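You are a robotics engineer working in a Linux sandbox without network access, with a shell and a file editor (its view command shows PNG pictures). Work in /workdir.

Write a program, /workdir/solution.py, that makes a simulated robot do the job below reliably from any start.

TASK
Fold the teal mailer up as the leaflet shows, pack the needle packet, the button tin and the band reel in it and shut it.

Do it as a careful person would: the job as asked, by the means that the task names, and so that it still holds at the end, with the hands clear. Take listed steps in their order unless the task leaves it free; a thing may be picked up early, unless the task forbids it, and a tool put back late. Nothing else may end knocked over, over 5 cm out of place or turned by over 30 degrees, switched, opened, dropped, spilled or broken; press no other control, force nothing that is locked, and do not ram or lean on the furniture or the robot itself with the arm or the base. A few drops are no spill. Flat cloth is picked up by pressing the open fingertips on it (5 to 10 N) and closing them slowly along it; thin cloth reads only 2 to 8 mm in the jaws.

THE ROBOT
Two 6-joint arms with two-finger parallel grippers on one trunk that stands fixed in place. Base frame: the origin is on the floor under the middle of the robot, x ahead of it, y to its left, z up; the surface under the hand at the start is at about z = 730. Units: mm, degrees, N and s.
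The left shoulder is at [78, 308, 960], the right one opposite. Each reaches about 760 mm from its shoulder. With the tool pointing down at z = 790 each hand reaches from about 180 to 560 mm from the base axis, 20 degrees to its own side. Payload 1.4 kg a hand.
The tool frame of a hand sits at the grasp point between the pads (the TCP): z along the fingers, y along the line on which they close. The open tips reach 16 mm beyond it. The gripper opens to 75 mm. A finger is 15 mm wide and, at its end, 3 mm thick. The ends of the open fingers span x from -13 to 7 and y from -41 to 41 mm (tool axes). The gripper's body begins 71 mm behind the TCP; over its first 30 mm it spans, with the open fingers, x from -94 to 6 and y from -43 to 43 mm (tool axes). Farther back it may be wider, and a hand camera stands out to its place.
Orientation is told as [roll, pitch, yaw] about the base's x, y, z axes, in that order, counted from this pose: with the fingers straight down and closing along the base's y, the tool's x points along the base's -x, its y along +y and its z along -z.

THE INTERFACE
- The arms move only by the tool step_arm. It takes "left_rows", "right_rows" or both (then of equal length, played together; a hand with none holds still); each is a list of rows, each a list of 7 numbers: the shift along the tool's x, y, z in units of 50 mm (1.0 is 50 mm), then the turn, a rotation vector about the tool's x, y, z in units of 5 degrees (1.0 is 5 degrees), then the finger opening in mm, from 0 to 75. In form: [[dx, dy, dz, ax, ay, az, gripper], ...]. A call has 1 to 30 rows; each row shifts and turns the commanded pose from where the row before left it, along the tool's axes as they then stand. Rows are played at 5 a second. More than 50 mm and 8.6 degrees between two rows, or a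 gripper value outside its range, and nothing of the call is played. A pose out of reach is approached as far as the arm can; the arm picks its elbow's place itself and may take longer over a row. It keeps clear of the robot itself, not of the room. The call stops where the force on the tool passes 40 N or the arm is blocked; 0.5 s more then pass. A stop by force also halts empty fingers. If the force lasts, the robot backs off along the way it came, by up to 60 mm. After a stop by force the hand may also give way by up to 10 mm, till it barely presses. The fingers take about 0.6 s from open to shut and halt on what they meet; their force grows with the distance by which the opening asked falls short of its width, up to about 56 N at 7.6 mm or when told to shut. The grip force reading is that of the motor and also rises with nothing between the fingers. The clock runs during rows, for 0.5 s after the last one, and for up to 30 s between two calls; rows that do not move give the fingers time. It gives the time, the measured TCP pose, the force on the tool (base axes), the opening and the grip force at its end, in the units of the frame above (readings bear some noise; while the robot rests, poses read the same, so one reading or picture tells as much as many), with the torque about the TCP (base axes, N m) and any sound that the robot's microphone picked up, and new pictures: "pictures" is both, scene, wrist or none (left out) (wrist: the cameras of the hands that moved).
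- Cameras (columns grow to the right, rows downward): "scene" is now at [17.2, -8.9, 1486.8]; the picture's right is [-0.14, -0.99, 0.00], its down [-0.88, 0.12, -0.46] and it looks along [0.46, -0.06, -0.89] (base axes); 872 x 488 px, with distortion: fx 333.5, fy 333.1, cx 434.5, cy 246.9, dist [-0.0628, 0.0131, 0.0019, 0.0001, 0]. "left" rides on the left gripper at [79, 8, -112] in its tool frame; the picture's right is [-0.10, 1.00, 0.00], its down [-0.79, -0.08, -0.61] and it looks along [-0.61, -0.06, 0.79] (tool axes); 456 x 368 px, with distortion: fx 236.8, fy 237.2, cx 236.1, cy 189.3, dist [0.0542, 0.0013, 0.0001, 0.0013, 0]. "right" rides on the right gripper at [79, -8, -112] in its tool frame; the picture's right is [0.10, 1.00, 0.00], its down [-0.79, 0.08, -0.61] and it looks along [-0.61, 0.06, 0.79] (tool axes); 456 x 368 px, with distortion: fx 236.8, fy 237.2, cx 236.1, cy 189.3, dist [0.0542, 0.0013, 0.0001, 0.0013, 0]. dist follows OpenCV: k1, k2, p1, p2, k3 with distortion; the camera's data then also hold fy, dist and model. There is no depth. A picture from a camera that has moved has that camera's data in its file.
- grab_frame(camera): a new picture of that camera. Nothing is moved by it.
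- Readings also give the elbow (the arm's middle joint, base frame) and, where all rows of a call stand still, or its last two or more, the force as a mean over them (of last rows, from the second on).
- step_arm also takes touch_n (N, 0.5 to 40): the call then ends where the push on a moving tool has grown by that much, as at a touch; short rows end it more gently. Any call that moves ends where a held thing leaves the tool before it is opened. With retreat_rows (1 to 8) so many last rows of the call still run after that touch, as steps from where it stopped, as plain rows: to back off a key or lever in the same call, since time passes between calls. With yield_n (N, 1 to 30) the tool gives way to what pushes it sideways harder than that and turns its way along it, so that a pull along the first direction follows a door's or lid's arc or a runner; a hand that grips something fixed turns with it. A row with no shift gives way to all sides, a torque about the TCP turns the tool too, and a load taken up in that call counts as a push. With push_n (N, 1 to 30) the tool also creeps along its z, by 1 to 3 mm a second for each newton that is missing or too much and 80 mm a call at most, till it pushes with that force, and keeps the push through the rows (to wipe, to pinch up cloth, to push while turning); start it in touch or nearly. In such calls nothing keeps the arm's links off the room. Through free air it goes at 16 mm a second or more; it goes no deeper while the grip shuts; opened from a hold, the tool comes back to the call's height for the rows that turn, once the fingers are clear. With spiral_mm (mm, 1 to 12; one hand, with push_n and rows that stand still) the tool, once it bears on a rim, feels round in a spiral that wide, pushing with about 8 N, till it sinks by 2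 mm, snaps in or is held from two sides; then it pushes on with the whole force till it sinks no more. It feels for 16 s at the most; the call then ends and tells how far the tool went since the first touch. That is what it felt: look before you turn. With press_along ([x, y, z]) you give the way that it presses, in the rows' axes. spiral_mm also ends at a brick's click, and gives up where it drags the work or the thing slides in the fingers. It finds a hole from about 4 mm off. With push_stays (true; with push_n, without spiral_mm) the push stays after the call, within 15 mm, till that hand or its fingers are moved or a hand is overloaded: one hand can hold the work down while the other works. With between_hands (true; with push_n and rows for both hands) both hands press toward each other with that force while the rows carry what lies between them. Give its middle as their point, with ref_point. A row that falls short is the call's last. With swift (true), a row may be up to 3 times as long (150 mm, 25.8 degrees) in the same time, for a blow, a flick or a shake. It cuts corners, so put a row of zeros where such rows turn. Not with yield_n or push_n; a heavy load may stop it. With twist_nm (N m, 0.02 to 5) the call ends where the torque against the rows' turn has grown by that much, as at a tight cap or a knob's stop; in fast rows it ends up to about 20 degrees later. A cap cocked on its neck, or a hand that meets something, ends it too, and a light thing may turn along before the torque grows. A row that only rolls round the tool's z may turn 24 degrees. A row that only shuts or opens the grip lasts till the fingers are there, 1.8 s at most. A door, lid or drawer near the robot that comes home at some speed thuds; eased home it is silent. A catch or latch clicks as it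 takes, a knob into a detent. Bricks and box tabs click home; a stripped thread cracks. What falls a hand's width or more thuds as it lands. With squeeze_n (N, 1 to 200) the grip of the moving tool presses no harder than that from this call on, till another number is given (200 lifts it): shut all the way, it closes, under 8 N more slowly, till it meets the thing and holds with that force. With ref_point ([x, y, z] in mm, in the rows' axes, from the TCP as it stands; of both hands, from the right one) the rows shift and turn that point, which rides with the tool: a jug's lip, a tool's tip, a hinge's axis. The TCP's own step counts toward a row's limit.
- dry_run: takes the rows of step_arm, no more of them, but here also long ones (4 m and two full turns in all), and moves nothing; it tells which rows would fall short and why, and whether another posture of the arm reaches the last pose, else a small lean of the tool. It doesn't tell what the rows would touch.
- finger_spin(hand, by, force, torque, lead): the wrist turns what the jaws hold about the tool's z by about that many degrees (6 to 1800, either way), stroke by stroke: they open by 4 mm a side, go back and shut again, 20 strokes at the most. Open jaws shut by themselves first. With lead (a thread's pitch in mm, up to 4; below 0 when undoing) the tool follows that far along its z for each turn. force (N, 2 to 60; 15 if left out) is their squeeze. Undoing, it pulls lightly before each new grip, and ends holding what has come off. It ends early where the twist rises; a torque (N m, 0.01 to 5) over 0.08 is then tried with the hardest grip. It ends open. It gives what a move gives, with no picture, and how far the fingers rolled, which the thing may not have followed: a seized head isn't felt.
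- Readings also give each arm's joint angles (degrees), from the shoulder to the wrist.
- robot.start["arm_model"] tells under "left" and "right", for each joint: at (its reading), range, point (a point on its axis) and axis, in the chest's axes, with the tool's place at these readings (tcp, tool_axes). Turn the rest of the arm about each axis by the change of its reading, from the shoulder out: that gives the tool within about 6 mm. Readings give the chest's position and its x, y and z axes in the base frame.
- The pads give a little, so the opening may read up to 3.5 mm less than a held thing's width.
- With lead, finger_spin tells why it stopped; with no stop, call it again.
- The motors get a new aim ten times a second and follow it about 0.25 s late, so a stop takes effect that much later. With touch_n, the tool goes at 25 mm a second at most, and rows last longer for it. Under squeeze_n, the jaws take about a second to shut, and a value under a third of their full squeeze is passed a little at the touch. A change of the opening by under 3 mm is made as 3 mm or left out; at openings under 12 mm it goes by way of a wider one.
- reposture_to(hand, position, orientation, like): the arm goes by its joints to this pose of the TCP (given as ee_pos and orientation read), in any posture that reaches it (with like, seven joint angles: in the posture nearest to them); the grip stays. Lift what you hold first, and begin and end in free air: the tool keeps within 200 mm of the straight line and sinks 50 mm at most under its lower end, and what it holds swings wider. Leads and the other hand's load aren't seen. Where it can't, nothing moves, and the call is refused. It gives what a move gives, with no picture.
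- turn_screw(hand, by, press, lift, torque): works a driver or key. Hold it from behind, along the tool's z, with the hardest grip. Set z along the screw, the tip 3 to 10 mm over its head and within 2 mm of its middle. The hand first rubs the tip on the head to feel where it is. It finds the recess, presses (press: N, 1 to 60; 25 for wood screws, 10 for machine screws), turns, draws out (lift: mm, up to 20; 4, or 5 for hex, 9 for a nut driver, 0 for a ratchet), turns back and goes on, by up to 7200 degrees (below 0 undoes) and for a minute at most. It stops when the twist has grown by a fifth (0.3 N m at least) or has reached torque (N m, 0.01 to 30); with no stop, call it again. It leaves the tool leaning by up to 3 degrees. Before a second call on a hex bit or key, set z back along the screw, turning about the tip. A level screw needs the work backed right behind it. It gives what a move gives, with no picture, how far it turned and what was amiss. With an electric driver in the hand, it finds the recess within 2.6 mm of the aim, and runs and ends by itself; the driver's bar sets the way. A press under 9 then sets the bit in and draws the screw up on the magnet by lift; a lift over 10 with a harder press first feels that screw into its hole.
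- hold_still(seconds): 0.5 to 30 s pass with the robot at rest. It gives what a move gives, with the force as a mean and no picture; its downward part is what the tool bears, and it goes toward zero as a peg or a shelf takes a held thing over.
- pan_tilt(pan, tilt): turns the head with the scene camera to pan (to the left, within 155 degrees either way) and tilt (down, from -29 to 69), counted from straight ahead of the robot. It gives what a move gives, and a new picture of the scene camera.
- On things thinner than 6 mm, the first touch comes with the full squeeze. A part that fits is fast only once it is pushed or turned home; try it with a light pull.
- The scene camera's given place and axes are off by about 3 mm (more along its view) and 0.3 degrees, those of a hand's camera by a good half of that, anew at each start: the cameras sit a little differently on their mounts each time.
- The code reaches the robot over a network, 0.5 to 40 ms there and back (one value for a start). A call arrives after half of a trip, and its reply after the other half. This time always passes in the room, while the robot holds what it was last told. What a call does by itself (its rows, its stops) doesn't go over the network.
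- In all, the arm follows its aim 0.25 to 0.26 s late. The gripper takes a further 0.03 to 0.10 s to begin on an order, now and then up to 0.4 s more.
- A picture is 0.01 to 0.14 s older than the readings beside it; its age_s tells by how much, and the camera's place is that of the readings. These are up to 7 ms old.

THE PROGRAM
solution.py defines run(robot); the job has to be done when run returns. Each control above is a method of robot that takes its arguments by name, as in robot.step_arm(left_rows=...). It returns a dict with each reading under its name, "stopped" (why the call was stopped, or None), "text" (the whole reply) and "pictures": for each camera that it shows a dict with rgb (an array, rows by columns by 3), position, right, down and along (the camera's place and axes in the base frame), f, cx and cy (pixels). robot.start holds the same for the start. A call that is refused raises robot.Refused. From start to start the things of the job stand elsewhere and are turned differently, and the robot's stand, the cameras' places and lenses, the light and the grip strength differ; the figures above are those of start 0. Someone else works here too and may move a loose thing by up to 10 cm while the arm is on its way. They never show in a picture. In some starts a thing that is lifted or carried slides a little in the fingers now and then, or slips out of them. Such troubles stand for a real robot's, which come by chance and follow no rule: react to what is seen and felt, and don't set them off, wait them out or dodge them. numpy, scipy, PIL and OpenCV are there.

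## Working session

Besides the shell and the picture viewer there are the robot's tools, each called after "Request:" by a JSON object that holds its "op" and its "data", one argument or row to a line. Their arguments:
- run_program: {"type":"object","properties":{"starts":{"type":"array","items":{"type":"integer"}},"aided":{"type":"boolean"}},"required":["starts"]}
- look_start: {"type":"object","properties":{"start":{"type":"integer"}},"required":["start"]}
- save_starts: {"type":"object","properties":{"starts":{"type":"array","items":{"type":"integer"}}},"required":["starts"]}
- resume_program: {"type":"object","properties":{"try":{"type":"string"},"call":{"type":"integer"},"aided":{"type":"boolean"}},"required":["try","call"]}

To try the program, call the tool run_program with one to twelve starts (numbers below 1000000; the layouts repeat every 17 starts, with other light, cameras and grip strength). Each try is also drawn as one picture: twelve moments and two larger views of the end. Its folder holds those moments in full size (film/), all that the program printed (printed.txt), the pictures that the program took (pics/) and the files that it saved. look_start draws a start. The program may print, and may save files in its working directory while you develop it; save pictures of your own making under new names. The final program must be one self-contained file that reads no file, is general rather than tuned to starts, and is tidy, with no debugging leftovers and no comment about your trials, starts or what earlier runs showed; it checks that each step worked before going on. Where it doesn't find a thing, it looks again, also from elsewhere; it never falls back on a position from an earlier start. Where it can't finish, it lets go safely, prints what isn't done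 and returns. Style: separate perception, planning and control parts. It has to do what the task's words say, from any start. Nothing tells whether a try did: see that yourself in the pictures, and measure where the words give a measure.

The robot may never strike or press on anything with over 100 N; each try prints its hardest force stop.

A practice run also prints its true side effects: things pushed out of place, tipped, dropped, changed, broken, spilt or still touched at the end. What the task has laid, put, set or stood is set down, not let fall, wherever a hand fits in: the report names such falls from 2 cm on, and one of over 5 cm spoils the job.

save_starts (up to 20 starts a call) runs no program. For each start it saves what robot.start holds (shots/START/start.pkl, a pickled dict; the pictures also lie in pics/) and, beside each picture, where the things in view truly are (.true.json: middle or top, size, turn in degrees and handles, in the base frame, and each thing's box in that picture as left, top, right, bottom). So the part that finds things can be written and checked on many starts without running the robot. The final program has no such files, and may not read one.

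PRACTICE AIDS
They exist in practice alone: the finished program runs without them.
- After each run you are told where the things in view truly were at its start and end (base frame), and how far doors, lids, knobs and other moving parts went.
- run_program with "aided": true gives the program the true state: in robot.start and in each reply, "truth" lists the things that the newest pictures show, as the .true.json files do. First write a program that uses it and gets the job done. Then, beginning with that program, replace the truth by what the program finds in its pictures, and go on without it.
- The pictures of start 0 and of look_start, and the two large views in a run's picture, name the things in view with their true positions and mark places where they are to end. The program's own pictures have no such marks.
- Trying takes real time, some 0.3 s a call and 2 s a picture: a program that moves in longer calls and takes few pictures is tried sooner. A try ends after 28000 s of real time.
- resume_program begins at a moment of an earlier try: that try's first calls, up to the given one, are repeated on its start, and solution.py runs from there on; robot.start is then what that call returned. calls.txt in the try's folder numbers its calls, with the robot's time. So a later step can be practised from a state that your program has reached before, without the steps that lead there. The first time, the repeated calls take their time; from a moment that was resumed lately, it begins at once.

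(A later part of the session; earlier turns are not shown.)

```bash
cd /workdir; cat dev/bot2.py; cat dev/lib.py
```

```text
from lib import *
from coll import *
import box
OFF={'left':([-0.31,0.61,0.29,-2.15,1.62,0.78],[-8.15,-4.37,1.67],[-0.5,-0.5,-5]),'right':([0.71,0.87,-0.35,-1.35,1.36,-0.8],[-2.44,-0.69,3.25],[1,1.5,-1.5])}
LAG=np.array([.17,.66,.35,.2,.3,.3])
KP=np.array([80,80,80,10,10,10.])
HH=('left','right')
SH={'front wall':'F','back wall':'B','lid':'Lid','tuck flap':'Tk','left front ear':'lfe','right front ear':'rfe','left back ear':'lbe','right back ear':'rbe','left outer wall':'lo','right outer wall':'ro','left wall top':'lt','right wall top':'rt','left inner wall':'li','right inner wall':'ri','left lid wing':'lw','right lid wing':'rw'}
class Bot2:
    def __init__(s,robot,prev=None):
        s.rb=robot; s.r=robot.start; s.log=[]; s.n=0; s.states={}
        s.I={h:np.zeros(6) for h in HH}
        if prev:
            run,n=prev; s.states=pickle.load(open(f'/workdir/runs/{run}/states.pkl','rb')); s.__dict__.update(s.states[n]); s.states={k:v for k,v in s.states.items() if k<=n}
            s.qc=dict(s.qc); s.qt=dict(s.qt); s.sg=dict(s.sg); s.g=dict(s.g); s.F=dict(s.F); s.I=dict(s.I)
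        else:
            s.K={h:Kin(robot.start,h) for h in HH}
            s.qc={h:s.qm(h) for h in HH}; s.qt=dict(s.qc); s.sg={h:np.zeros(6) for h in HH}; s.g={h:75. for h in HH}; s.F={h:np.zeros(3) for h in HH}; s.see(s.r)
    def see(s,r):
        m=mailer(r)
        if m: s.M=Rz(m['yaw']); s.c=np.array([*m['centre'][:2],730.]); s.m=m
    def qm(s,h): return s.K[h].ik(np.array(s.r[h+'_ee_pos']),Rof(s.r[h+'_orientation']),np.array(s.r[h+'_joint angles'])[J],False)[0]
    def true(s,h,q):
        o=OFF[h]; p,R=s.K[h].fk(q+o[0]); return p+o[1]+R@o[2],R
    def inv(s,h,p,R,q0):
        o=OFF[h]; q,e=s.K[h].ik(p-o[1]-R@o[2],R,q0+o[0],False); q=q-o[0]; K=s.K[h]
        if e>1 or (q<K.rng[:,0]+2).any() or (q>K.rng[:,1]-2).any(): raise ValueError(f'unreachable {h} {p} {q} {e}')
        return q
    def tipoff(s,h,f,g=None):
        return np.array([0,f*((s.g[h] if g is None else g)/2+1),16.])
    def tip(s,h,f=0,target=False):
        p,R=s.true(h,s.qt[h] if target else s.qm(h)); return s.M.T@(p+R@s.tipoff(h,f)-s.c),s.M.T@R
    def rec(s,r,tag=''):
        s.r=r; s.n+=1; s.log.append(dict(r=r,tag=tag,n=s.n))
        if r.get('stopped'): Pr('   STOP',r['stopped'])
        for k in r:
            if not (k.startswith(('left_','right_','chest','head')) or k in('text','time','stopped','pictures','truth','arm_model','taken','stops so far') or 'allow' in k): Pr('   NOTE',k,r[k])
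        s.keep()
    def keep(s):
        s.states[s.n]={k:(dict(v) if isinstance(v,dict) else v) for k,v in s.__dict__.items() if k in('K','qc','qt','sg','g','F','M','c','m','n','I')}
    def move(s,paths,step=20,ang=5,f=None,**k):
        """paths: hand -> [(tip in mailer frame, R in mailer frame, opening)]; f: hand -> finger (-1,0,1) the tip refers to"""
        Q={}
        for h,W in paths.items():
            ff=(f or {}).get(h,0); p,R=s.tip(h,ff,True); q=s.qt[h]; Q[h]=[]; g0=s.g[h]; F0=s.F[h]
            for w in W:
                p1=np.array(w[0],float) if w[0] is not None else p; R1=w[1] if len(w)>1 and w[1] is not None else R; g=w[2] if len(w)>2 and w[2] is not None else g0; F1=np.array(w[3],float) if len(w)>3 else F0
                rv=R2rv(R.T@R1); n=int(max(1,np.ceil(np.linalg.norm(p1-p)/step-1e-3),np.ceil(np.linalg.norm(rv)/min(ang,7)-1e-3),np.ceil(abs(g-g0)/15) if ff else 1,np.ceil(np.linalg.norm(F1-F0)/1.5-1e-3)))
                for i in range(1,n+1):
                    gi=g0+(g-g0)*i/n if ff else g
                    Ri=s.M@R@rv2R(rv*i/n); pi=s.c+s.M@(p+(p1-p)*i/n)-Ri@s.tipoff(h,ff,gi)
                    q=s.inv(h,pi,Ri,q); Q[h].append((q,gi,F0+(F1-F0)*i/n,Ri@s.tipoff(h,ff,gi)))
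                p,R,g0,F0=p1,R1,g,F1
        N=max(map(len,Q.values()))
        for h in Q: Q[h]+=[Q[h][-1]]*(N-len(Q[h]))
        pic=k.pop('pic',None); ad=k.pop('adapt',0); I0=dict(s.I)
        lim=np.array([2,2,2,8,8,8.]); I1={h:np.clip(s.I[h]+ad*(s.qt[h]-s.qm(h))*(getattr(s.rb,'stub',0)!=1),-lim,lim) if ad else s.I[h]*k.get('keep',0) for h in Q}; k.pop('keep',0)
        cl=[]
        for i in range(N):
            Sp={h:spheres(s.K[h],h,*(Q[h][i][:2] if h in Q else (s.qt[h],s.g[h]))) for h in HH}
            cl.append([*np.min([body_clear(Sp[h][0]+OFF[h][1],Sp[h][1]) for h in Q],0),arms_clear(Sp['left'],Sp['right'])[0]])
        cl=np.array(cl)
        A=k.pop('A',getattr(s,'A',None))
        if A is not None and getattr(s.rb,'stub',0)==1:
            worst={}
            for i in range(N):
                Ai=A(i/max(1,N-1)) if callable(A) else A
                for h in HH:
                    C,r=spheres(s.K[h],h,*(Q[h][i][:2] if h in Q else (s.qt[h],s.g[h]))); C=(C-s.c)@s.M
                    far=np.ones(len(r),bool); far[[13,14,15,21,22,23]]=False
                    for kk,v in {**box.clear(Ai,C[far],r[far]),'table':(C[far,2]-r[far]).min()}.items():
                        if not(kk=='F' and s.g[h]==0 and Ai.get('F')==90 and v>-8) and v<min(8,worst.get(h[0]+':'+kk,(99,))[0]): worst[h[0]+':'+kk]=(round(v),i)
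            if worst: Pr('   near before',s.n+1,N,worst)
        if getattr(s.rb,'stub',0)==1:
            for h in Q:
                qq=np.array([x[0] for x in Q[h]]); mg=np.minimum(qq-s.K[h].rng[:,0],s.K[h].rng[:,1]-qq).min(0)
                if mg.min()<8: Pr('   joint before',s.n+1,h,mg.argmin()+1,mg.min().round())
        if (cl.min(0)<[16,20,10,5]).any(): Pr('   tight before',s.n+1,cl.min(0),cl.argmin(0),N)
        for i in range(0,N,30):
            rows={}
            for h in Q:
                rows[h]=[]
                for j,(q,g,F,lev) in enumerate(Q[h][i:i+30]):
                    s.I[h]=I0[h]+(I1[h]-I0[h])*(i+j+1)/N
                    s.sg[h]=np.clip(s.sg[h]+(q-s.qt[h])/0.15,-1,1); qc=q+s.I[h]+LAG*s.sg[h]+np.degrees(s.jt(h,q,lev).T@(s.M@F)/KP); s.F[h]=F
                    p,R=s.K[h].fk(s.qc[h]); p1,R1=s.K[h].fk(qc)
                    rv=R2rv(R.T@R1)
                    if np.linalg.norm(rv)>8.4: R1=R@rv2R(rv*8.4/np.linalg.norm(rv)); qc=s.K[h].ik(p1,R1,qc,False)[0]
                    rows[h].append([float(x) for x in(*(R.T@(p1-p)/50),*(R2rv(R.T@R1)/5),g)]); s.qc[h]=qc; s.qt[h]=q; s.g[h]=g
            kk=dict(k)
            if pic and i+30>=N: kk['pictures']=pic
            r=s.rb.step_arm(**{h+'_rows':rows[h] for h in rows},**kk); s.rec(r)
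            bad=[h for h in HH if r['stopped'] or any(x.startswith(h+' hand') for x in r)]
            for h in bad: s.qc[h]=s.qm(h); s.qt[h]=s.qm(h); s.sg[h]=np.zeros(6); s.F[h]=np.zeros(3); s.I[h]=np.zeros(6); s.keep()
            if bad and not r['stopped']: raise ValueError('short')
            if bad: break
        for h in Q: s.show(h,(f or {}).get(h,0))
        if pic: s.tell(r)
        return r
    def jt(s,h,q,lev):
        Jm=s.K[h].jac(q); return (Jm[:3]*180/np.pi+np.cross(Jm[3:].T,lev).T)/1000
    def force(s,h,f=0):
        q=s.qm(h); Jt=s.jt(h,q,s.true(h,q)[1]@s.tipoff(h,f)); W=1/(np.radians(LAG+.15)*KP)
        return s.M.T@np.linalg.lstsq(Jt.T*W[:,None],np.radians(s.qc[h]-q)*KP*W,rcond=None)[0]
    def go(s,h,*W,f=0,**k): return s.move({h:list(W)},f={h:f},**k)
    def show(s,h,f=0):
        p,R=s.tip(h,f); t,T=s.tip(h,f,True)
        Pr(f'#{s.n} {h[0]} tip',p,'err',p-t,'F',s.force(h,f),'o',s.r[h+'_opening'])
    def tell(s,r):
        m=mailer(r); d=''
        if m: d=f"{s.M.T@(m['centre']-s.c)} {m['yaw']-s.m['yaw']} tilt {m['tilt']}"
        Pr('     ',d,' '.join(f'{SH[k]}={v:.0f}' for k,v in sorted(angles(r).items()) if abs(v)>.9))
    def look(s,cam='scene',update=False):
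        r=s.rb.grab_frame(camera=cam); s.n+=1; s.log.append(dict(r=r,tag='grab',n=s.n,state=s.r)); s.tell(r)
        if update: s.see(r)
        s.keep(); return r
    def save(s):
        pickle.dump(dict(start=s.rb.start,log=s.log),open('log.pkl','wb')); pickle.dump(s.states,open('states.pkl','wb'))
def T(az,tilt,roll=0,side=0):
    """tool in the mailer frame; az counted from +Y toward -X (left)"""
    return tool(az+90,tilt,roll,side)
def runner(fn,prev=None):
    def run(robot):
        b=Bot2(robot,prev)
        try: fn(b)
        except Exception:
            import traceback; Pr(traceback.format_exc()[-700:])
        finally: b.save()
    return run
import numpy as np, pickle, cv2, time
from scipy.spatial.transform import Rotation as Rot
np.set_printoptions(precision=1,suppress=True,linewidth=200)
R0=np.diag([-1.,1,-1])
def Rof(o): return Rot.from_euler('xyz',o,degrees=True).as_matrix()@R0
def rpy(R): return Rot.from_matrix(R@R0).as_euler('xyz',degrees=True)
def rv2R(v): return Rot.from_rotvec(np.asarray(v,float),degrees=True).as_matrix()
def R2rv(R): return Rot.from_matrix(R).as_rotvec(degrees=True)
def Rz(a): return rv2R([0,0,a])
def unit(v): v=np.asarray(v,float); return v/np.linalg.norm(v)
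def frame(z,x):
    z=unit(z); x=np.asarray(x,float); x=unit(x-z*(x@z)); return np.stack([x,np.cross(z,x),z],1)
J=[0,1,3,4,5,6]
class Kin:
    def __init__(s,start,h):
        m=start['arm_model'][h]; c=np.array([0,0,960.])
        s.at=np.array(m['at'])[J]; s.rng=np.array(m['range'])[J]; s.pt=np.array(m['point'])[J]+c
        s.ax=np.array([unit(a) for a in np.array(m['axis'])[J]])
        s.tcp=np.array(m['tcp'])+c; s.R=Rot.from_matrix(np.array(m['tool_axes']).T).as_matrix()
    def chain(s,q):
        R=np.eye(3);t=np.zeros(3);P=[];A=[]
        for i in range(6):
            P.append(R@s.pt[i]+t);A.append(R@s.ax[i])
            Q=cv2.Rodrigues(s.ax[i]*np.radians(q[i]-s.at[i]))[0]
            t=t+R@(s.pt[i]-Q@s.pt[i]); R=R@Q
        return R@s.tcp+t,R@s.R,np.array(P),np.array(A)
    def fk(s,q): return s.chain(q)[:2]
    def jac(s,q):
        p,R,P,A=s.chain(q); return np.vstack([np.cross(A,p-P).T*np.pi/180,A.T])
    def ik(s,p,R,q0=None,clip=True):
        q=np.array(s.at if q0 is None else q0,float)
        for it in range(60):
            p1,R1,P,A=s.chain(q); Jm=np.vstack([np.cross(A,p1-P).T*np.pi/180,A.T*3])
            e=np.r_[p-p1,3*R2rv(R@R1.T)]
            if np.abs(e).max()<0.02: break
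            d=np.linalg.solve(Jm.T@Jm+1e-3*np.eye(6),Jm.T@e); d*=min(1,20/np.abs(d).max()); q+=d
            if clip: q=np.clip(q,s.rng[:,0],s.rng[:,1])
        return q,np.linalg.norm(e)
def rows_between(p,R,q,S,g,n):
    rv=R2rv(R.T@S)
    return [[*((R@rv2R(rv*i/n)).T@(q-p)/n/50),*(rv/n/5),g] for i in range(n)]
class Bot:
    def __init__(s,robot,cmd=None):
        s.rb=robot; s.r=robot.start; s.log=[]
        s.cmd=cmd or {h:s.pose(h) for h in ('left','right')}
        s.g={h:float(np.clip(s.r[h+'_opening'],0,75)) for h in ('left','right')}
        s.n=0
    def pose(s,h): return np.array(s.r[h+'_ee_pos']),Rof(s.r[h+'_orientation'])
    def q(s,h): return np.array(s.r[h+'_joint angles'])[J]
    def rec(s,r,tag=''):
        s.r=r; s.n+=1; s.log.append(dict(r=r,cmd=dict(s.cmd),tag=tag))
        if r.get('stopped'): Pr('   STOP',r['stopped'])
        for k in r:
            if 'sound' in k or 'heard' in k or 'short' in k: Pr('   NOTE',k,r[k])
    def path(s,paths,step=25,ang=5,tag='',**k):
        rows={}
        for h,W in paths.items():
            p,R=s.cmd[h]; rows[h]=[]
            for w in W:
                q,S=np.array(w[0],float),w[1]; g=w[2] if len(w)>2 and w[2] is not None else s.g[h]
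                n=int(max(1,np.ceil(np.linalg.norm(q-p)/step-1e-6),np.ceil(np.linalg.norm(R2rv(R.T@S))/ang-1e-6)))
                rows[h]+=rows_between(p,R,q,S,g,n); p,R=q,S; s.g[h]=g
            s.cmd[h]=(p,R)
        N=max(map(len,rows.values()))
        for h in rows: rows[h]+=[[0]*6+[s.g[h]]]*(N-len(rows[h]))
        pic=k.pop('pictures',None)
        for i in range(0,N,30):
            kk=dict(k)
            if pic and i+30>=N: kk['pictures']=pic
            r=s.rb.step_arm(**{h+'_rows':[[float(x) for x in w] for w in rows[h][i:i+30]] for h in rows},**kk); s.rec(r,tag)
            if r['stopped']:
                for h in rows: s.cmd[h]=s.pose(h)
                break
        return r
    def go(s,h,p,R=None,g=None,**k):
        return s.path({h:[(p,s.cmd[h][1] if R is None else R,g)]},**k)
    def show(s,h,tag=''):
        p,R=s.pose(h); c,C=s.cmd[h]
        Pr(f'#{s.n} {s.r["time"]:.1f} {tag} {h} p',p,'p-cmd',p-c,'rot',R2rv(R@C.T),'F',s.r[h+'_wrist_force'],'open',s.r[h+'_opening'],'q',s.q(h))
    def grab(s,cam):
        r=s.rb.grab_frame(camera=cam); s.n+=1; s.log.append(dict(r=r,cmd=dict(s.cmd),tag='grab',state=s.r)); return r
    def save(s,name='log.pkl'): pickle.dump(dict(start=s.rb.start,log=s.log),open(name,'wb'))
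def angles(r):
    return {t['name'][12:]:t['now'] for t in r.get('truth',[]) if 'now' in t and 'mailer' in t['name']}
def mailer(r):
    for t in r.get('truth',[]):
        if t['name']=='teal mailer': return t
import builtins
_f=[None]
def Pr(*a):
    if _f[0] is None: _f[0]=open('out.txt','w')
    builtins.print(*a,file=_f[0],flush=True)

def tool(az,tilt,roll=0,side=0):
    """fingers point toward azimuth az, tilt from straight down"""
    return Rz(az)@rv2R([0,-tilt,0])@rv2R([side,0,0])@R0@Rz(roll)
```

```bash
cd /workdir; cat dev/ex.py; cat dev/box.py
```

```text
from bot2 import *
from box import on
X,Y,Z=np.eye(3)
def other(h): return 'left' if h=='right' else 'right'
def Rx(a): return rv2R([a,0,0])
def Ry(a): return rv2R([0,a,0])
def walkR(az,t,pitch,yaw,roll):
    R=T(az,t,roll); d=T(az,90)[:,2]; x=R[:,0]
    R=rv2R(np.cross(x,[0,0,-1.])*pitch)@R
    return rv2R(np.cross(x,d)*yaw)@R
def hold(b,h,p,R,g,F=18,via=()):
    p=np.array([*p,3.])
    b.go(h,*via,(p+Z*50,R,g),step=35,ang=7)
    b.go(h,(p+Z*10,),(p+Z*2,),(None,None,None,-Z*F),step=12)
def unhold(b,h,up=50):
    p,R=b.tip(h,0,True); b.go(h,(None,None,None,Z*0),(p+Z*up,),step=20)
def walk(b,h,E,az,roll,F=4,pic=None,g=75):
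    """get the lower finger under the edge point E; az is the way the fingers push"""
    W=lambda t,p,y: walkR(az,t,p,y,roll); d=T(az,90)[:,2]; f=-int(np.sign(W(15,0,0)[2,1])); E=np.array([*E,0.])
    go=lambda *W,**k: b.go(h,*W,f=f,**k)
    go((E-d*12+Z*40,W(12,0,-8),g),step=30,ang=7)
    go((E-d*10+Z*8,),(E-d*10,None,None,-Z),step=8)
    go((E-d,None,None,d-Z),(None,None,None,d*F-Z),step=4)
    go((None,None,None,d*F),(E-d+Z*7,),step=2,pic=pic)
    go((None,W(12,22,-8)),(None,W(12,22,12)),(None,W(35,22,12)),pic=pic)
    go((E+d*8+Z*7,W(45,10,5),None,d*2),step=4,pic=pic)
    return f
def stub(b): return getattr(b.rb,'stub',0)==1
def drag(b,goal,yaw,F=6,mu=.45,gain=1.05,y=0,d=185,Rs=None,P=None):
    da=yaw-b.m['yaw']; Q=Rz(gain*da); t=gain*b.M.T@(np.array([*goal,730.])-b.c); u=X; c=np.array([0,y,3.])
    P={h:np.array([*P[h],3.]) for h in P} if P else {'left':c-u*d,'right':c+u*d}; R=Rs or {'left':b.M.T@tool(-30,20),'right':b.M.T@tool(85,15)}
    b.move({h:[(P[h]+Z*50,R[h],0)] for h in P},step=35,ang=7)
    b.move({h:[(P[h]+Z*8,),(P[h]+Z,),(None,None,None,-Z*F)] for h in P},step=12)
    P1={h:Q@P[h]+t for h in P}; n=int(max(np.linalg.norm(P1[h]-P[h]) for h in P)/10)+1
    Fh={h:unit(P1[h]-P[h])*mu*(F+2) for h in P}
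    b.move({h:[(None,None,None,Fh[h]-Z*F)]+[(Rz(gain*da*i/n)@P[h]+t*i/n+Z,Rz(gain*da*i/n*(Rs is not None))@R[h]) for i in range(1,n+1)] for h in P},step=30,A=None)
    for i in range(0):
        for h in P:
            e=(P1[h]-b.tip(h)[0])*[1,1,0]; Fh[h]=Fh[h]+e*.2
        b.move({h:[(None,None,None,Fh[h]-Z*F)] for h in P})
    b.move({h:[(None,None,None,-Z*F),(None,None,None,Z*0),(P1[h]+Z*40,)] for h in P},step=20,A=None)
    if stub(b): m=mailer(b.rb.r); m['centre']=[*goal,731]; m['yaw']=yaw
    b.look('scene',True); Pr('  now',b.m['centre'],b.m['yaw'])
def thing(b,name):
    for e in [dict(r=b.rb.start)]+b.log:
        for t in e['r'].get('truth',[]):
            if t['name']==name: out=t
    return out
def W2M(b,p): return b.M.T@(np.array([*p[:2],730.])-b.c)
def park(b,h,src,dst,yaw0=0,yaw1=0,lean=10,w=75):
    R0_,R1_=[b.M.T@tool(0,lean)@Rz(-y) for y in(yaw0,yaw1)]; a,c=W2M(b,src),W2M(b,dst)
    b.go(h,(a+Z*70,R0_,w),step=35,ang=7); b.go(h,(a+Z*3,),step=15)
    b.go(h,(None,None,0),squeeze_n=20); b.go(h,(a+Z*60,),(c+Z*60,R1_),(c+Z*15,),(c+Z*3,),step=25,ang=7)
    b.go(h,(None,None,w),(None,),(None,),squeeze_n=200); b.go(h,(c+Z*70,),step=25)

def hand(s): return 'right' if s>0 else 'left'
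def Ts(s,az,t,r=0): return T(s*az,t,s*r)
def V(s,x,y,z): return np.array([s*x,y,z],float)
def wait(b,t): b.rec(b.rb.hold_still(seconds=t))
def carry(b,goal,yaw,B=80):
    A={'B':B}; P=on(A,'B',56,238); R=Rx(B-90)@T(90,75,0)
    b.go('right',(P+X*60+Z*20,R,70),(P,),step=25,ang=7); b.go('right',(None,None,0),pic='wrist')
    b.A=A={'B':79}; P=on(A,'B',56,238); R=Rx(-11)@T(90,75,0); b.go('right',(P,R),A=None)
    da=yaw-b.m['yaw']; t=b.M.T@(np.array([*goal,730.])-b.c)
    b.go('right',*[(Rz(da*u)@P+t*u+Z,Rz(da*u)@R) for u in np.linspace(0,1,13)],step=25,A=None,pic='both')
    if stub(b): m=mailer(b.rb.r); m['centre']=[*goal,731]; m['yaw']=yaw
    b.look('scene',True)

def pinch(b,s,x=35,F=8,z=26,goal=None):
    h=hand(s); R=Ts(s,90,32,0); p=V(s,x,-55,z)
    b.go(h,(p+V(s,35,-3,70),R,40),step=30,ang=7); b.go(h,(p+V(s,0,-2,0),),step=15); b.go(h,(None,None,0)); b.A={**b.A,'F':90}
    if goal:
        b.look('scene',True); da=goal[2]-b.m['yaw']; t=b.M.T@(np.array([*goal[:2],730.])-b.c); p,R=b.tip(h,0,True)
        b.go(h,(p+Z*2,),(Rz(da)@p+t+Z*2,Rz(da)@R),step=10,A=None); p=Rz(da)@p+t
        if stub(b): m=mailer(b.rb.r); m['centre']=[*goal[:2],731]; m['yaw']=goal[2]
    b.go(h,(p,None,None,-Z*F),pic='both',A=None); b.look('scene',True)
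def unpinch(b,s):
    h=hand(s); p,R=b.tip(h,0,True); b.go(h,(None,None,None,Z*0)); b.go(h,(p-Y*2,None,36),(None,),(p+V(s,35,-3,70),),step=20); b.A={**b.A,'F':82}
def ear(b,s,sy,hold_s=8,top=143):
    e=('r' if s>0 else 'l')+('f' if sy<0 else 'b')+'e'; h=hand(s); A0={**b.A,'B':90}
    O=np.array([(45,45,120),(45,40,120),(75,30,150),(105,35,180)] if sy<0 else [(105,45,120),(85,45,120),(75,48,120),(72,52,120)])
    R=lambda a:Ts(s,*[np.interp(a,[-10,45,90,143],O[:,i]) for i in range(3)]); P=lambda a,o=5:on({**A0,e:a},e,s*127,sy*(54+np.interp(a,[60,143],[32,23])),o)
    b.go(h,(V(s,190,P(-15)[1],80),R(-15),0),step=30,ang=7); b.go(h,(P(-15)+V(s,35,0,0),),(P(-15),),step=20)
    def sweep(seq,F=1.5,**k): b.go(h,*[(P(a),R(a),0,(P(a,0)-P(a,1))*F) for a in seq],step=20,ang=6,pic='scene',A=lambda u:{**A0,e:np.interp(u,[0,1],[seq[0],seq[-1]])},**k)
    sweep(range(0,61,10)); sweep([70,80,90,100],adapt=.6); sweep([110,120,130,top],adapt=.6); b.A={**A0,e:140}; wait(b,hold_s)
    b.go(h,*[(P(a)*[1,1,0]+Z*P(top)[2],R(a),0,Z*0) for a in(125,105,85,70)],step=20,ang=7,A=None,pic='scene'); b.A={**A0,e:85}
    b.go(h,(P(70)+V(s,40,0,0),),(P(70)+V(s,80,-10,35),),step=20,ang=7,pic='scene')

def flapA(s,u):
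    n='r' if s>0 else 'l'; return {n+'o':min(u,90),n+'t':np.clip(u-90,0,90),n+'i':np.clip(u-180,0,90)}
def flapP(s,u,y=0,out=3,x=205): return on(flapA(s,u),('r' if s>0 else 'l')+'i',s*x,y,out)

def flapR(s,u): return T(0,np.interp(u,[0,30,90,150],[10,12,28,35]),0,s*np.interp(u,[0,45,90,130,180,210],[50,52,42,25,8,0]))
def flap_up(b,s,y=-5,F0=10):
    h,o=hand(s),hand(-s); p,Ro=b.tip(o,0,True)
    b.move({h:[(V(s,235,y,80),flapR(s,0),0)]},step=30,ang=7)
    c=V(-s,93,0,0); up=lambda u:(c+Ry(-s*12*u)@(p-c)+Z*12*u,Ry(-s*12*u)@Ro)
    b.go(o,(p,None,None,Z*0),up(1),step=20,ang=3,A=None)
    b.go(h,(V(s,245,y,20),),(V(s,203,y,16),),step=20,A=None,pic='both')
    b.move({o:[up(.66),up(.33),up(0),(p,None,None,-Z*F0)],h:[(V(s,202,y,26),),(V(s,200,y,36),),(flapP(s,25,y,9),)]},A=None,pic='scene')
def flap_sweep(b,s,seq,y=-5,pic='scene',**k):
    h=hand(s); A0=dict(b.A); W=[]
    P=lambda u,k=0:flapP(s,u,y,np.interp(u,[20,60,90],[10,4,3])*(1-k),np.interp(u,[35,83,190,240],[205,178,178,200]))
    for u in seq:
        n=unit(P(u,1)-P(u)); W.append((P(u),flapR(s,u),float(np.clip(100-s*P(u)[0],0,75)) if u>100 else 0,n*np.interp(u,[30,85,110,180,190,240],[.5,1.5,5,6,7,3])))
    b.go(h,*W,f=s,step=20,ang=7,pic=pic,A=lambda t:{**A0,**flapA(s,np.interp(t,[0,1],[seq[0],seq[-1]]))},**k); b.A={**A0,**flapA(s,seq[-1])}
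def flap_roll(b,s,y=-5):
    h=hand(s)
    for q in([83,90],[105,120,135],[150,165,180],[190,200],[210,220],[230,240],[255]): flap_sweep(b,s,q,y,adapt=.5,pic='both')
    b.go(h,(V(s,89.5,y,26),None,0,Z*0),pic='both',A=None); b.A={**b.A,**flapA(s,270)}
    b.go(h,(None,None,36),(None,),(V(s,89.5,y-30,95),),pic='both',A=None)
def square(b,s,B0=78,B1=93,t=30):
    h=hand(s); P=lambda B:on({'B':B},'B',s*105,176); R=lambda B:Rx(B-90)@Ts(s,90,60,0)
    b.go(h,(P(B0)-R(B0)[:,2]*48,R(B0+3),75),(P(B0),),step=25,ang=7,pic='wrist'); b.go(h,(None,None,0),A=None)
    b.go(h,(P(B1),R(B1-1)),step=10,A=None,pic='both'); b.A={**b.A,'B':88}
    wait(b,t); b.look()
    b.go(h,(P(88),R(88),50),(None,),(P(88)-R(88)[:,2]*55,),pic='both',A=None)

def press(b,h,k,x,f,to=146.5):
    sy=1 if k=='B' else -1; P=lambda a:on({k:a},k,x,sy*104,3); n=unit([0,-.35*sy,-1])
    def ang(): p=b.tip(h,f)[0]; return np.degrees(np.arctan2(p[2]-1.5,sy*p[1]-54))
    b.go(h,(P(141),None,None,n*5),f=f,keep=1,A=None,pic='scene'); Pr('  ang',ang())
    for F in(10,14,17,20,23,26,26,26):
        b.go(h,(P(147),None,None,n*F),f=f,keep=1,A=None); Pr('  ang',ang())
        if ang()>to or stub(b): break
    b.look(); b.go(h,(P(145),None,None,n*5),f=f,keep=1,A=None); wait(b,8)
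def back_over(b,h='right'):
    f=-1
    def P(a): return on({'B':a},'B',55,np.interp(a,[90,140],[230,224]),2)
    def R(a): return T(np.interp(a,[0,45,90,143],[90,90,120,120]),np.interp(a,[0,15,45,100,143],[45,55,58,55,40]),np.interp(a,[0,45,100,143],[90,55,40,55]))
    def sweep(seq): b.go(h,*[(P(a),R(a),60,Z*0) for a in seq],f=f,step=25,ang=12,pic='scene',A=None)
    sweep((120,130,140)); wait(b,5); sweep((130,120,110,100,90,76)); b.A={'B':76}
    b.go(h,(P(76)+X*100,),f=f)
    R=T(135,67,70); P=lambda a,o=4,x=-20:on({'B':a},'B',x,106,o)
    b.go(h,(P(70,25,150)+Z*50,R,0),(P(70,25,100),),(P(70,15),),step=25,ang=7)
    def sweep(seq,F=0,**k): b.go(h,*[(P(a),R,0,(P(a,0)-P(a,1))*F) for a in seq],step=25,ang=7,pic='scene',A=lambda u:{'B':np.interp(u,[0,1],[seq[0],seq[-1]])},**k)
    sweep([75,85,95],1.5); sweep([105,115],2.5,adapt=.6); sweep([125,135],3,adapt=.6)
    press(b,h,'B',-20,0)
    sweep([135,120,105,90,75]); b.A={'B':88}
    b.go(h,(P(70,25,100),),(P(70,25,150)+Z*50,),([160,80,190],T(110,58,40),60),step=25,ang=7,pic='scene')
def front_wall(b,s=-1):
    h='left'; RF=lambda t:Ts(s,0,t,-90)@Ry(-20); R0_=RF(45); f=-int(np.sign(R0_[2,1]))
    p,R=b.tip('right',0,True)
    b.go(h,(V(s,120,-120,90),Ts(s,30,25,-40),75),(V(s,52,-140,40),R0_),f=f,step=30,ang=7)
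    b.go('right',(p+Z*50,Rx(-7)@R),pic='scene',A=None)
    b.go(h,(V(s,52,-138,10),),(V(s,50,-104,10),),f=f,step=10,pic='wrist')
    b.move({'right':[(p+Z*25,),(p,R)],h:[(V(s,50,-100,9),),(V(s,50,-98,8),)]},f={h:f},step=10,pic='both',A=None); b.go('right',(None,None,70),A=None)
    b.go('right',(p+X*40,Rx(-3)@T(90,66,0)),(V(1,150,35,170),T(85,55,0)),(V(1,150,0,120),T(85,48,0),54),pic='scene')
    hold(b,'right',(35,0),T(84,45),54,22); b.look('scene',True)
    A0=dict(b.A)
    def sweep(seq,x,F=4,**k): b.go(h,*[(on({'F':a},'F',x,-np.interp(a,[20,50],[99,104]),np.interp(a,[0,20,60],[3,8,3])),RF(np.interp(a,[0,20,90,140],[45,46,45,35])),np.interp(a,[0,60,140],[75,70,40]),Rx(-a)@Z*F) for a in seq],f=f,step=25,ang=12,pic='scene',A=lambda u:{**A0,'F':np.interp(u,[0,1],[seq[0],seq[-1]])},**k); b.A={**A0,'F':seq[-1]}
    sweep((20,),-50)
    for a in(35,50,65,80,92): sweep((a-7,a),-50,adapt=.6)
    sweep((80,65,50),-50,F=1); sweep((35,),-50,F=0)
    unhold(b,'right',30); hold(b,'right',(175,0),T(72,37),72,22); b.look('scene',True)
    sweep((35,),35,F=0); sweep((50,65),35,F=1.5); sweep((80,92),35,F=3.5)
    for a in(107,122,137): sweep((a-7,a),35,F=3.5,adapt=.6)
    press(b,h,'F',30,f); sweep((130,110,90),35,F=1); sweep((70,),35,F=0)
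    b.A={**A0,'F':88}; b.go(h,(V(s,-20,-110,90),),(V(s,120,-100,120),Ts(s,45,30,30),0),step=30,ang=7,pic='scene')
from lib import *
from scipy.spatial import cKDTree
def mir(P): return [(-x,y) for x,y in P[::-1]]
def sym(P): return P+mir(P)
EAR=[(90,57),(135,57),(139,61),(139,98.5),(113,113),(90,114.5)]
WING=[(82,119.5),(95,122.5),(105,128.5),(120,143),(134.5,163),(134.5,196),(82,214.5)]
# name: parent, hinge point, outward direction, outline
PAN={'base':(None,(0,0),(1,0),sym([(93,-54),(93,54)])),
 'F':('base',(0,-54),(0,-1),sym([(90,-117),(90,-54)])),'B':('base',(0,54),(0,1),sym([(90,54),(90,117)])),
 'Lid':('B',(0,117),(0,1),sym([(82,117),(82,221.5)])),'Tk':('Lid',(0,221.5),(0,1),sym([(76.5,221.5),(76.5,255),(74,265),(68,272.5),(58,276.5),(50,277)]))}
for n,s in(('r',1),('l',-1)):
    m=lambda P:[(s*x,y) for x,y in P]
    PAN[n+'fe']=('F',(90*s,0),(s,0),m([(x,-y) for x,y in EAR])); PAN[n+'be']=('B',(90*s,0),(s,0),m(EAR)); PAN[n+'w']=('Lid',(82*s,0),(s,0),m(WING))
    PAN[n+'o']=('base',(93*s,0),(s,0),m([(93,-54.3),(156,-54.3),(156,54.3),(93,54.3)]))
    PAN[n+'t']=(n+'o',(156*s,0),(s,0),m([(156,-50.5),(163,-50.5),(163,50.5),(156,50.5)]))
    PAN[n+'i']=(n+'t',(163*s,0),(s,0),m([(163,-50.5),(222.3,-47.5),(222.3,47.5),(163,50.5)]))
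def fill(P,d=3):
    P=np.array(P,np.float32); lo,hi=P.min(0),P.max(0)
    G=[(x,y) for x in np.arange(lo[0],hi[0],d) for y in np.arange(lo[1],hi[1],d) if cv2.pointPolygonTest(P,(float(x),float(y)),False)>0]
    for a,b in zip(P,np.roll(P,1,0)): G+=list(np.linspace(a,b,int(np.linalg.norm(a-b)/d)+2))
    return np.c_[np.array(G),np.full(len(G),1.5)]
TREE={k:cKDTree(fill(v[3])) for k,v in PAN.items()}
def frames(A):
    T={}
    for k,(par,p,d,_) in PAN.items():
        if par is None: T[k]=(np.eye(3),np.zeros(3)); continue
        Q=rv2R(np.cross([*d,0],[0,0,1])*A.get(k,0)); p=np.array([*p,1.5]); R,t=T[par]; T[k]=(R@Q,t+R@(p-Q@p))
    return T
def on(A,k,x,y,out=0):
    """point of panel k (flat coordinates), 'out' mm off its outer face side"""
    R,t=frames(A)[k]; return R@[x,y,1.5-out]+t
def clear(A,C,r):
    return {k:(TREE[k].query((C-t)@R)[0]-r-1.5).min() for k,(R,t) in frames(A).items()}
```

```bash
cd /workdir; cat dev/coll.py dev/scan.py dev/stub.py dev/brief.py dev/sheet.py dev/cam.py; ls start0/pics pics
```

```text
from lib import *
def spheres(K,h,q,g=0):
    """(centres, radii) that roughly fill the arm from the elbow on"""
    p,R,P,A=K.chain(q); S=[]
    T=[(x,y,-80,12) for x in(-80,-44,-6) for y in(-31,31)]+[(-44,0,z,31) for z in(-95,-125,-155,-185)]+[(79,8 if h=='left' else -8,-112,17),(50,0,-112,8),(20,0,-112,8)]
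    for f in(-1,1):
        T+=[(x,f*(g/2+r),z,r) for x,z,r in((0,12,3),(-2,-4,4),(-16,-6,3),(-2,-25,7),(-30,-25,6),(-4,-52,11),(-45,-50,11),(-86,-62,11))]
    S=[(*(p+R@t[:3]),t[3]) for t in T]
    w=p+R@[-44,0,-167]; fw=unit(P[4]-w); up=np.cross(A[3],fw); up*=np.sign(up@(P[3]-w))
    S+=[(*(w+fw*45),31),(*(w+fw*68),31),(*(w+fw*50+up*40),28)]+[(*(P[3]+A[3]*a),33) for a in(-15,15)]
    d=unit(P[3]-P[2]); 
    S+=[(*(P[2]+(P[3]-P[2])*u),38) for u in(.2,.4,.6,.8)]
    S=np.array(S); return S[:,:3],S[:,3]
def body_clear(C,r,x0=165,z0=845):
    d=np.stack([C[:,0]-x0,C[:,2]-z0],1); a=np.linalg.norm(np.maximum(d,0),axis=1)+np.minimum(d.max(1),0)-r
    b=np.where(C[:,2]<1010,np.hypot(C[:,0]-60,np.abs(C[:,1])-300)-r-45,999); b[-4:]=999
    c=np.hypot(C[:,0],C[:,1])-r-40
    return a.min(),b.min(),c.min()
def arms_clear(A,B):
    D=np.linalg.norm(A[0][:,None]-B[0][None],axis=2)-A[1][:,None]-B[1][None]
    return D.min(),np.unravel_index(D.argmin(),D.shape)
from ex import *
import json,itertools
from stub import Stub
def mk(pose):
    st=pickle.load(open('/workdir/shots/14/start.pkl','rb')); st['truth']=json.load(open('/workdir/shots/14/pics/000_scene.true.json'))['things']
    b=Bot2(Stub(st)); b.M=Rz(pose[2]); b.c=np.array([*pose[:2],730.]); return b
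FAR=np.ones(len(spheres(mk((0,0,0)).K['left'],'left',np.zeros(6))[1]),bool); FAR[[13,14,15,21,22,23]]=False
def solve(b,h,tip,R,g=0,f=0):
    Rw=b.M@R; p=b.c+b.M@np.array(tip,float)-Rw@b.tipoff(h,f,g); sy=300 if h=='left' else -300
    w=p+Rw@[-44,0,-167]; q0=np.array([np.degrees(np.arctan2(w[1]-sy,w[0]-60))*(-1 if h=='left' else 1),30,70,30,90,0.])
    return b.K[h].ik(p,Rw,q0,False)
def margins(b,h,tip,R,g=0,f=0,A={},oth=None,skip=()):
    q,e=solve(b,h,tip,R,g,f); K=b.K[h]
    if e>1: return {'ik':-99}
    m={'j%d'%(i+1):v*1.5 for i,v in enumerate(np.minimum(q-K.rng[:,0],K.rng[:,1]-q))}; m['ext']=(q[2]-25)*1.
    C,r=spheres(K,h,q,g); a=body_clear(C,r); m.update(plat=a[0]-8,sh=a[1]-15,pole=a[2])
    if oth is not None: m['arm']=arms_clear((C,r),oth)[0]-4
    FAR=np.ones(len(r),bool); FAR[([13,14,15] if f<1 or g<8 else [])+([21,22,23] if f>-1 or g<8 else [])]=False
    Cm=(C-b.c)@b.M; m['table']=(Cm[FAR,2]-r[FAR]).min()*1.5
    for k,v in box.clear(A,Cm[FAR],r[FAR]).items():
        if k not in skip: m[k]=v*1.5
    return m
def sph(b,h,tip,R,g=0,f=0): return spheres(b.K[h],h,solve(b,h,tip,R,g,f)[0],g)
def scan(b,h,cases,az,tilt,roll,n=6,**k):
    """cases: [(tip,A,opening,finger)]"""
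    out=[]
    for a,t,r in itertools.product(az,tilt,roll):
        worst=(999,)
        for i,(tip,A,g,f) in enumerate(cases):
            m=margins(b,h,tip,T(a,t,r),g,f,A,**k); kk=min(m,key=m.get); worst=min(worst,(round(m[kk]),kk,i))
            if worst[0]<-15: break
        out.append((worst,(a,t,r)))
    out.sort(key=lambda x:-x[0][0]); print('; '.join(f'{o[1]} {o[0][0]} {o[0][1]}@{o[0][2]}' for o in out[:n]))
def scan2(b,h,cases,opts,n=5,normal=None,**k):
    """cheapest smooth orientation sequence: cases [(tip,A,g,f)], opts list of (az,tilt,roll)"""
    Rs=[T(*o) for o in opts]; S=np.zeros((len(cases),len(opts))); Kk={}
    for i,(tip,A,g,f) in enumerate(cases):
        for j,R in enumerate(Rs):
            if normal and R[:,2]@normal[i]>.05: S[i,j]=-99; continue
            m=margins(b,h,tip,R,g,f,A,**k); kk=min(m,key=m.get); S[i,j]=m[kk]; Kk[i,j]=kk
    Q=Rot.from_matrix(np.array(Rs)).as_quat(); D=2*np.degrees(np.arccos(np.clip(np.abs(Q@Q.T),0,1)))
    C=np.maximum(0,24-S)**2*.3; best=C[0]; back=[]
    for i in range(1,len(cases)):
        t=best[:,None]+(D/12)**2; back.append(t.argmin(0)); best=t.min(0)+C[i]
    for j in np.argsort(best)[:n]:
        p=[j]
        for bk in back[::-1]: p.append(bk[p[-1]])
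        p=p[::-1]; print(round(best[j]),[(opts[q],round(S[i,q]),Kk.get((i,q))) for i,q in enumerate(p)])
import sys,os; sys.path.insert(0,'/workdir/dev'); sys.path.insert(0,'/workdir')
from lib import *
import json
class Stub:
    """kinematics only: checks rows and reach before a real try"""
    stub=1
    class Refused(Exception): pass
    def __init__(s,start):
        s.start=start; s.r={k:v for k,v in start.items() if k!='pictures'}; s.r['pictures']={}
        s.c={h:(np.array(start[h+'_ee_pos']),Rof(start[h+'_orientation'])) for h in('left','right')}; s.n=0
    def step_arm(s,**k):
        r=dict(s.r); s.n+=1; r['text']=''
        for h in s.c:
            p,R=s.c[h]
            for w in k.get(h+'_rows',[]):
                w=np.array(w)
                if np.linalg.norm(w[:3])>1 or np.linalg.norm(w[3:6])*5>8.6 or not 0<=w[6]<=75: raise s.Refused(f'call {s.n} {h} {w}')
                p=p+R@w[:3]*50; R=R@rv2R(w[3:6]*5); r[h+'_opening']=w[6]
            s.c[h]=(p,R); r[h+'_ee_pos']=list(p); r[h+'_orientation']=list(rpy(R))
        s.r=r; return r
    def grab_frame(s,**k): return s.r
    hold_still=grab_frame
if __name__=='__main__':
    a=sys.argv[1]
    if ':' in a:
        run,n=a.split(':'); import glob; run=glob.glob(f'/workdir/runs/{run}*')[-1]; L=pickle.load(open(run+'/log.pkl','rb'))
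        e=[e for e in L['log'] if e['n']==int(n)][0]; st={**e.get('state',{}),**e['r']}
    else:
        st=pickle.load(open(f'/workdir/shots/{int(a)%17}/start.pkl','rb')); st['truth']=json.load(open(f'/workdir/shots/{int(a)%17}/pics/000_scene.true.json'))['things']
    os.makedirs('/tmp/stub',exist_ok=True); os.chdir('/tmp/stub')
    import solution; solution.run(Stub(st))
    for l in open('out.txt'):
        if not l.startswith(('#','      ')): print(l.rstrip()[:150])
        elif l.startswith('#'): last=l
    print('last',last)
import sys,glob,re
run=sorted(glob.glob(f'/workdir/runs/{sys.argv[1]}*'))[-1]; a,z=(int(sys.argv[2]),int(sys.argv[3])) if len(sys.argv)>2 else (0,9999)
n=0; last=''; prev={}
for l in open(run+'/out.txt'):
    l=l.rstrip()
    if l.startswith('#'): n=int(l[1:].split()[0]); last=re.sub(r'\s+',' ',re.sub(r'(-?\d+\.\d*)',lambda m:str(round(float(m[1]))),l)).replace('[ ','[').replace(' ]',']').replace('tip ',''); continue
    d=dict(re.findall(r'(\w+)=(-?\d+)',l)); 
    if l.startswith('      ['):
        ch=' '.join(f'{k}={v}' for k,v in d.items() if abs(int(v)-int(prev.get(k,0)))>1); prev.update({k:v for k,v in d.items() if abs(int(v)-int(prev.get(k,0)))>1})
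        if a<=n<=z: print(last,'|',re.sub(r'\s+',' ',l.split('tilt')[0]).strip(),ch); last='  '
    elif a<=n<=z: print(l[:170])
import sys,pickle,glob,numpy as np,cv2
from PIL import Image
run=sorted(glob.glob(f'/workdir/runs/{sys.argv[1]}*'))[-1]; L=pickle.load(open(run+'/log.pkl','rb'))
sel=[int(a) for a in sys.argv[3:]]; cams=sys.argv[2]; ims=[]
for e in L['log']:
    if sel and e['n'] not in sel: continue
    for c,p in e['r'].get('pictures',{}).items():
        if c[0] not in cams: continue
        im=p['rgb']
        if c=='scene': im=cv2.resize(im[110:390,265:612],(456,368),interpolation=cv2.INTER_CUBIC)
        else: im=im[::-1,::-1]
        im=(255*(im/255)**.7).astype(np.uint8).copy(); cv2.putText(im,f"{e['n']}{c[0]}",(4,20),0,.7,(255,255,0),2); ims.append(im)
ims=ims[-12:]
w=min(4,len(ims))
while len(ims)%w: ims.append(ims[0]*0)
Image.fromarray(np.vstack([np.hstack(ims[i:i+w]) for i in range(0,len(ims),w)])).save('/tmp/a.png')
import numpy as np, cv2, json, pickle
def proj(p,P):
    P=np.asarray(P,float); d=P-np.asarray(p['position'])
    z=d@np.asarray(p['along']); x=d@np.asarray(p['right'])/z; y=d@np.asarray(p['down'])/z
    k1,k2,p1,p2,k3=p['dist']; r2=x*x+y*y; k=1+k1*r2+k2*r2**2+k3*r2**3
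    xd=x*k+2*p1*x*y+p2*(r2+2*x*x); yd=y*k+p1*(r2+2*y*y)+2*p2*x*y
    return np.stack([p['f']*xd+p['cx'],p['fy']*yd+p['cy']],-1)
def rect(p,c,yaw,x0,x1,y0,y1,s,z=732):
    a=np.radians(yaw); X,Y=np.meshgrid(np.arange(x0,x1,1/s),np.arange(y1,y0,-1/s))
    P=np.stack([c[0]+np.cos(a)*X-np.sin(a)*Y,c[1]+np.sin(a)*X+np.cos(a)*Y,np.full_like(X,z)],-1)
    uv=proj(p,P).astype(np.float32)
    return cv2.remap(p['rgb'],uv[...,0],uv[...,1],cv2.INTER_CUBIC)
pics:

start0/pics:
000_left.json
000_left.png
000_right.json
000_right.png
000_scene.json
000_scene.png
```

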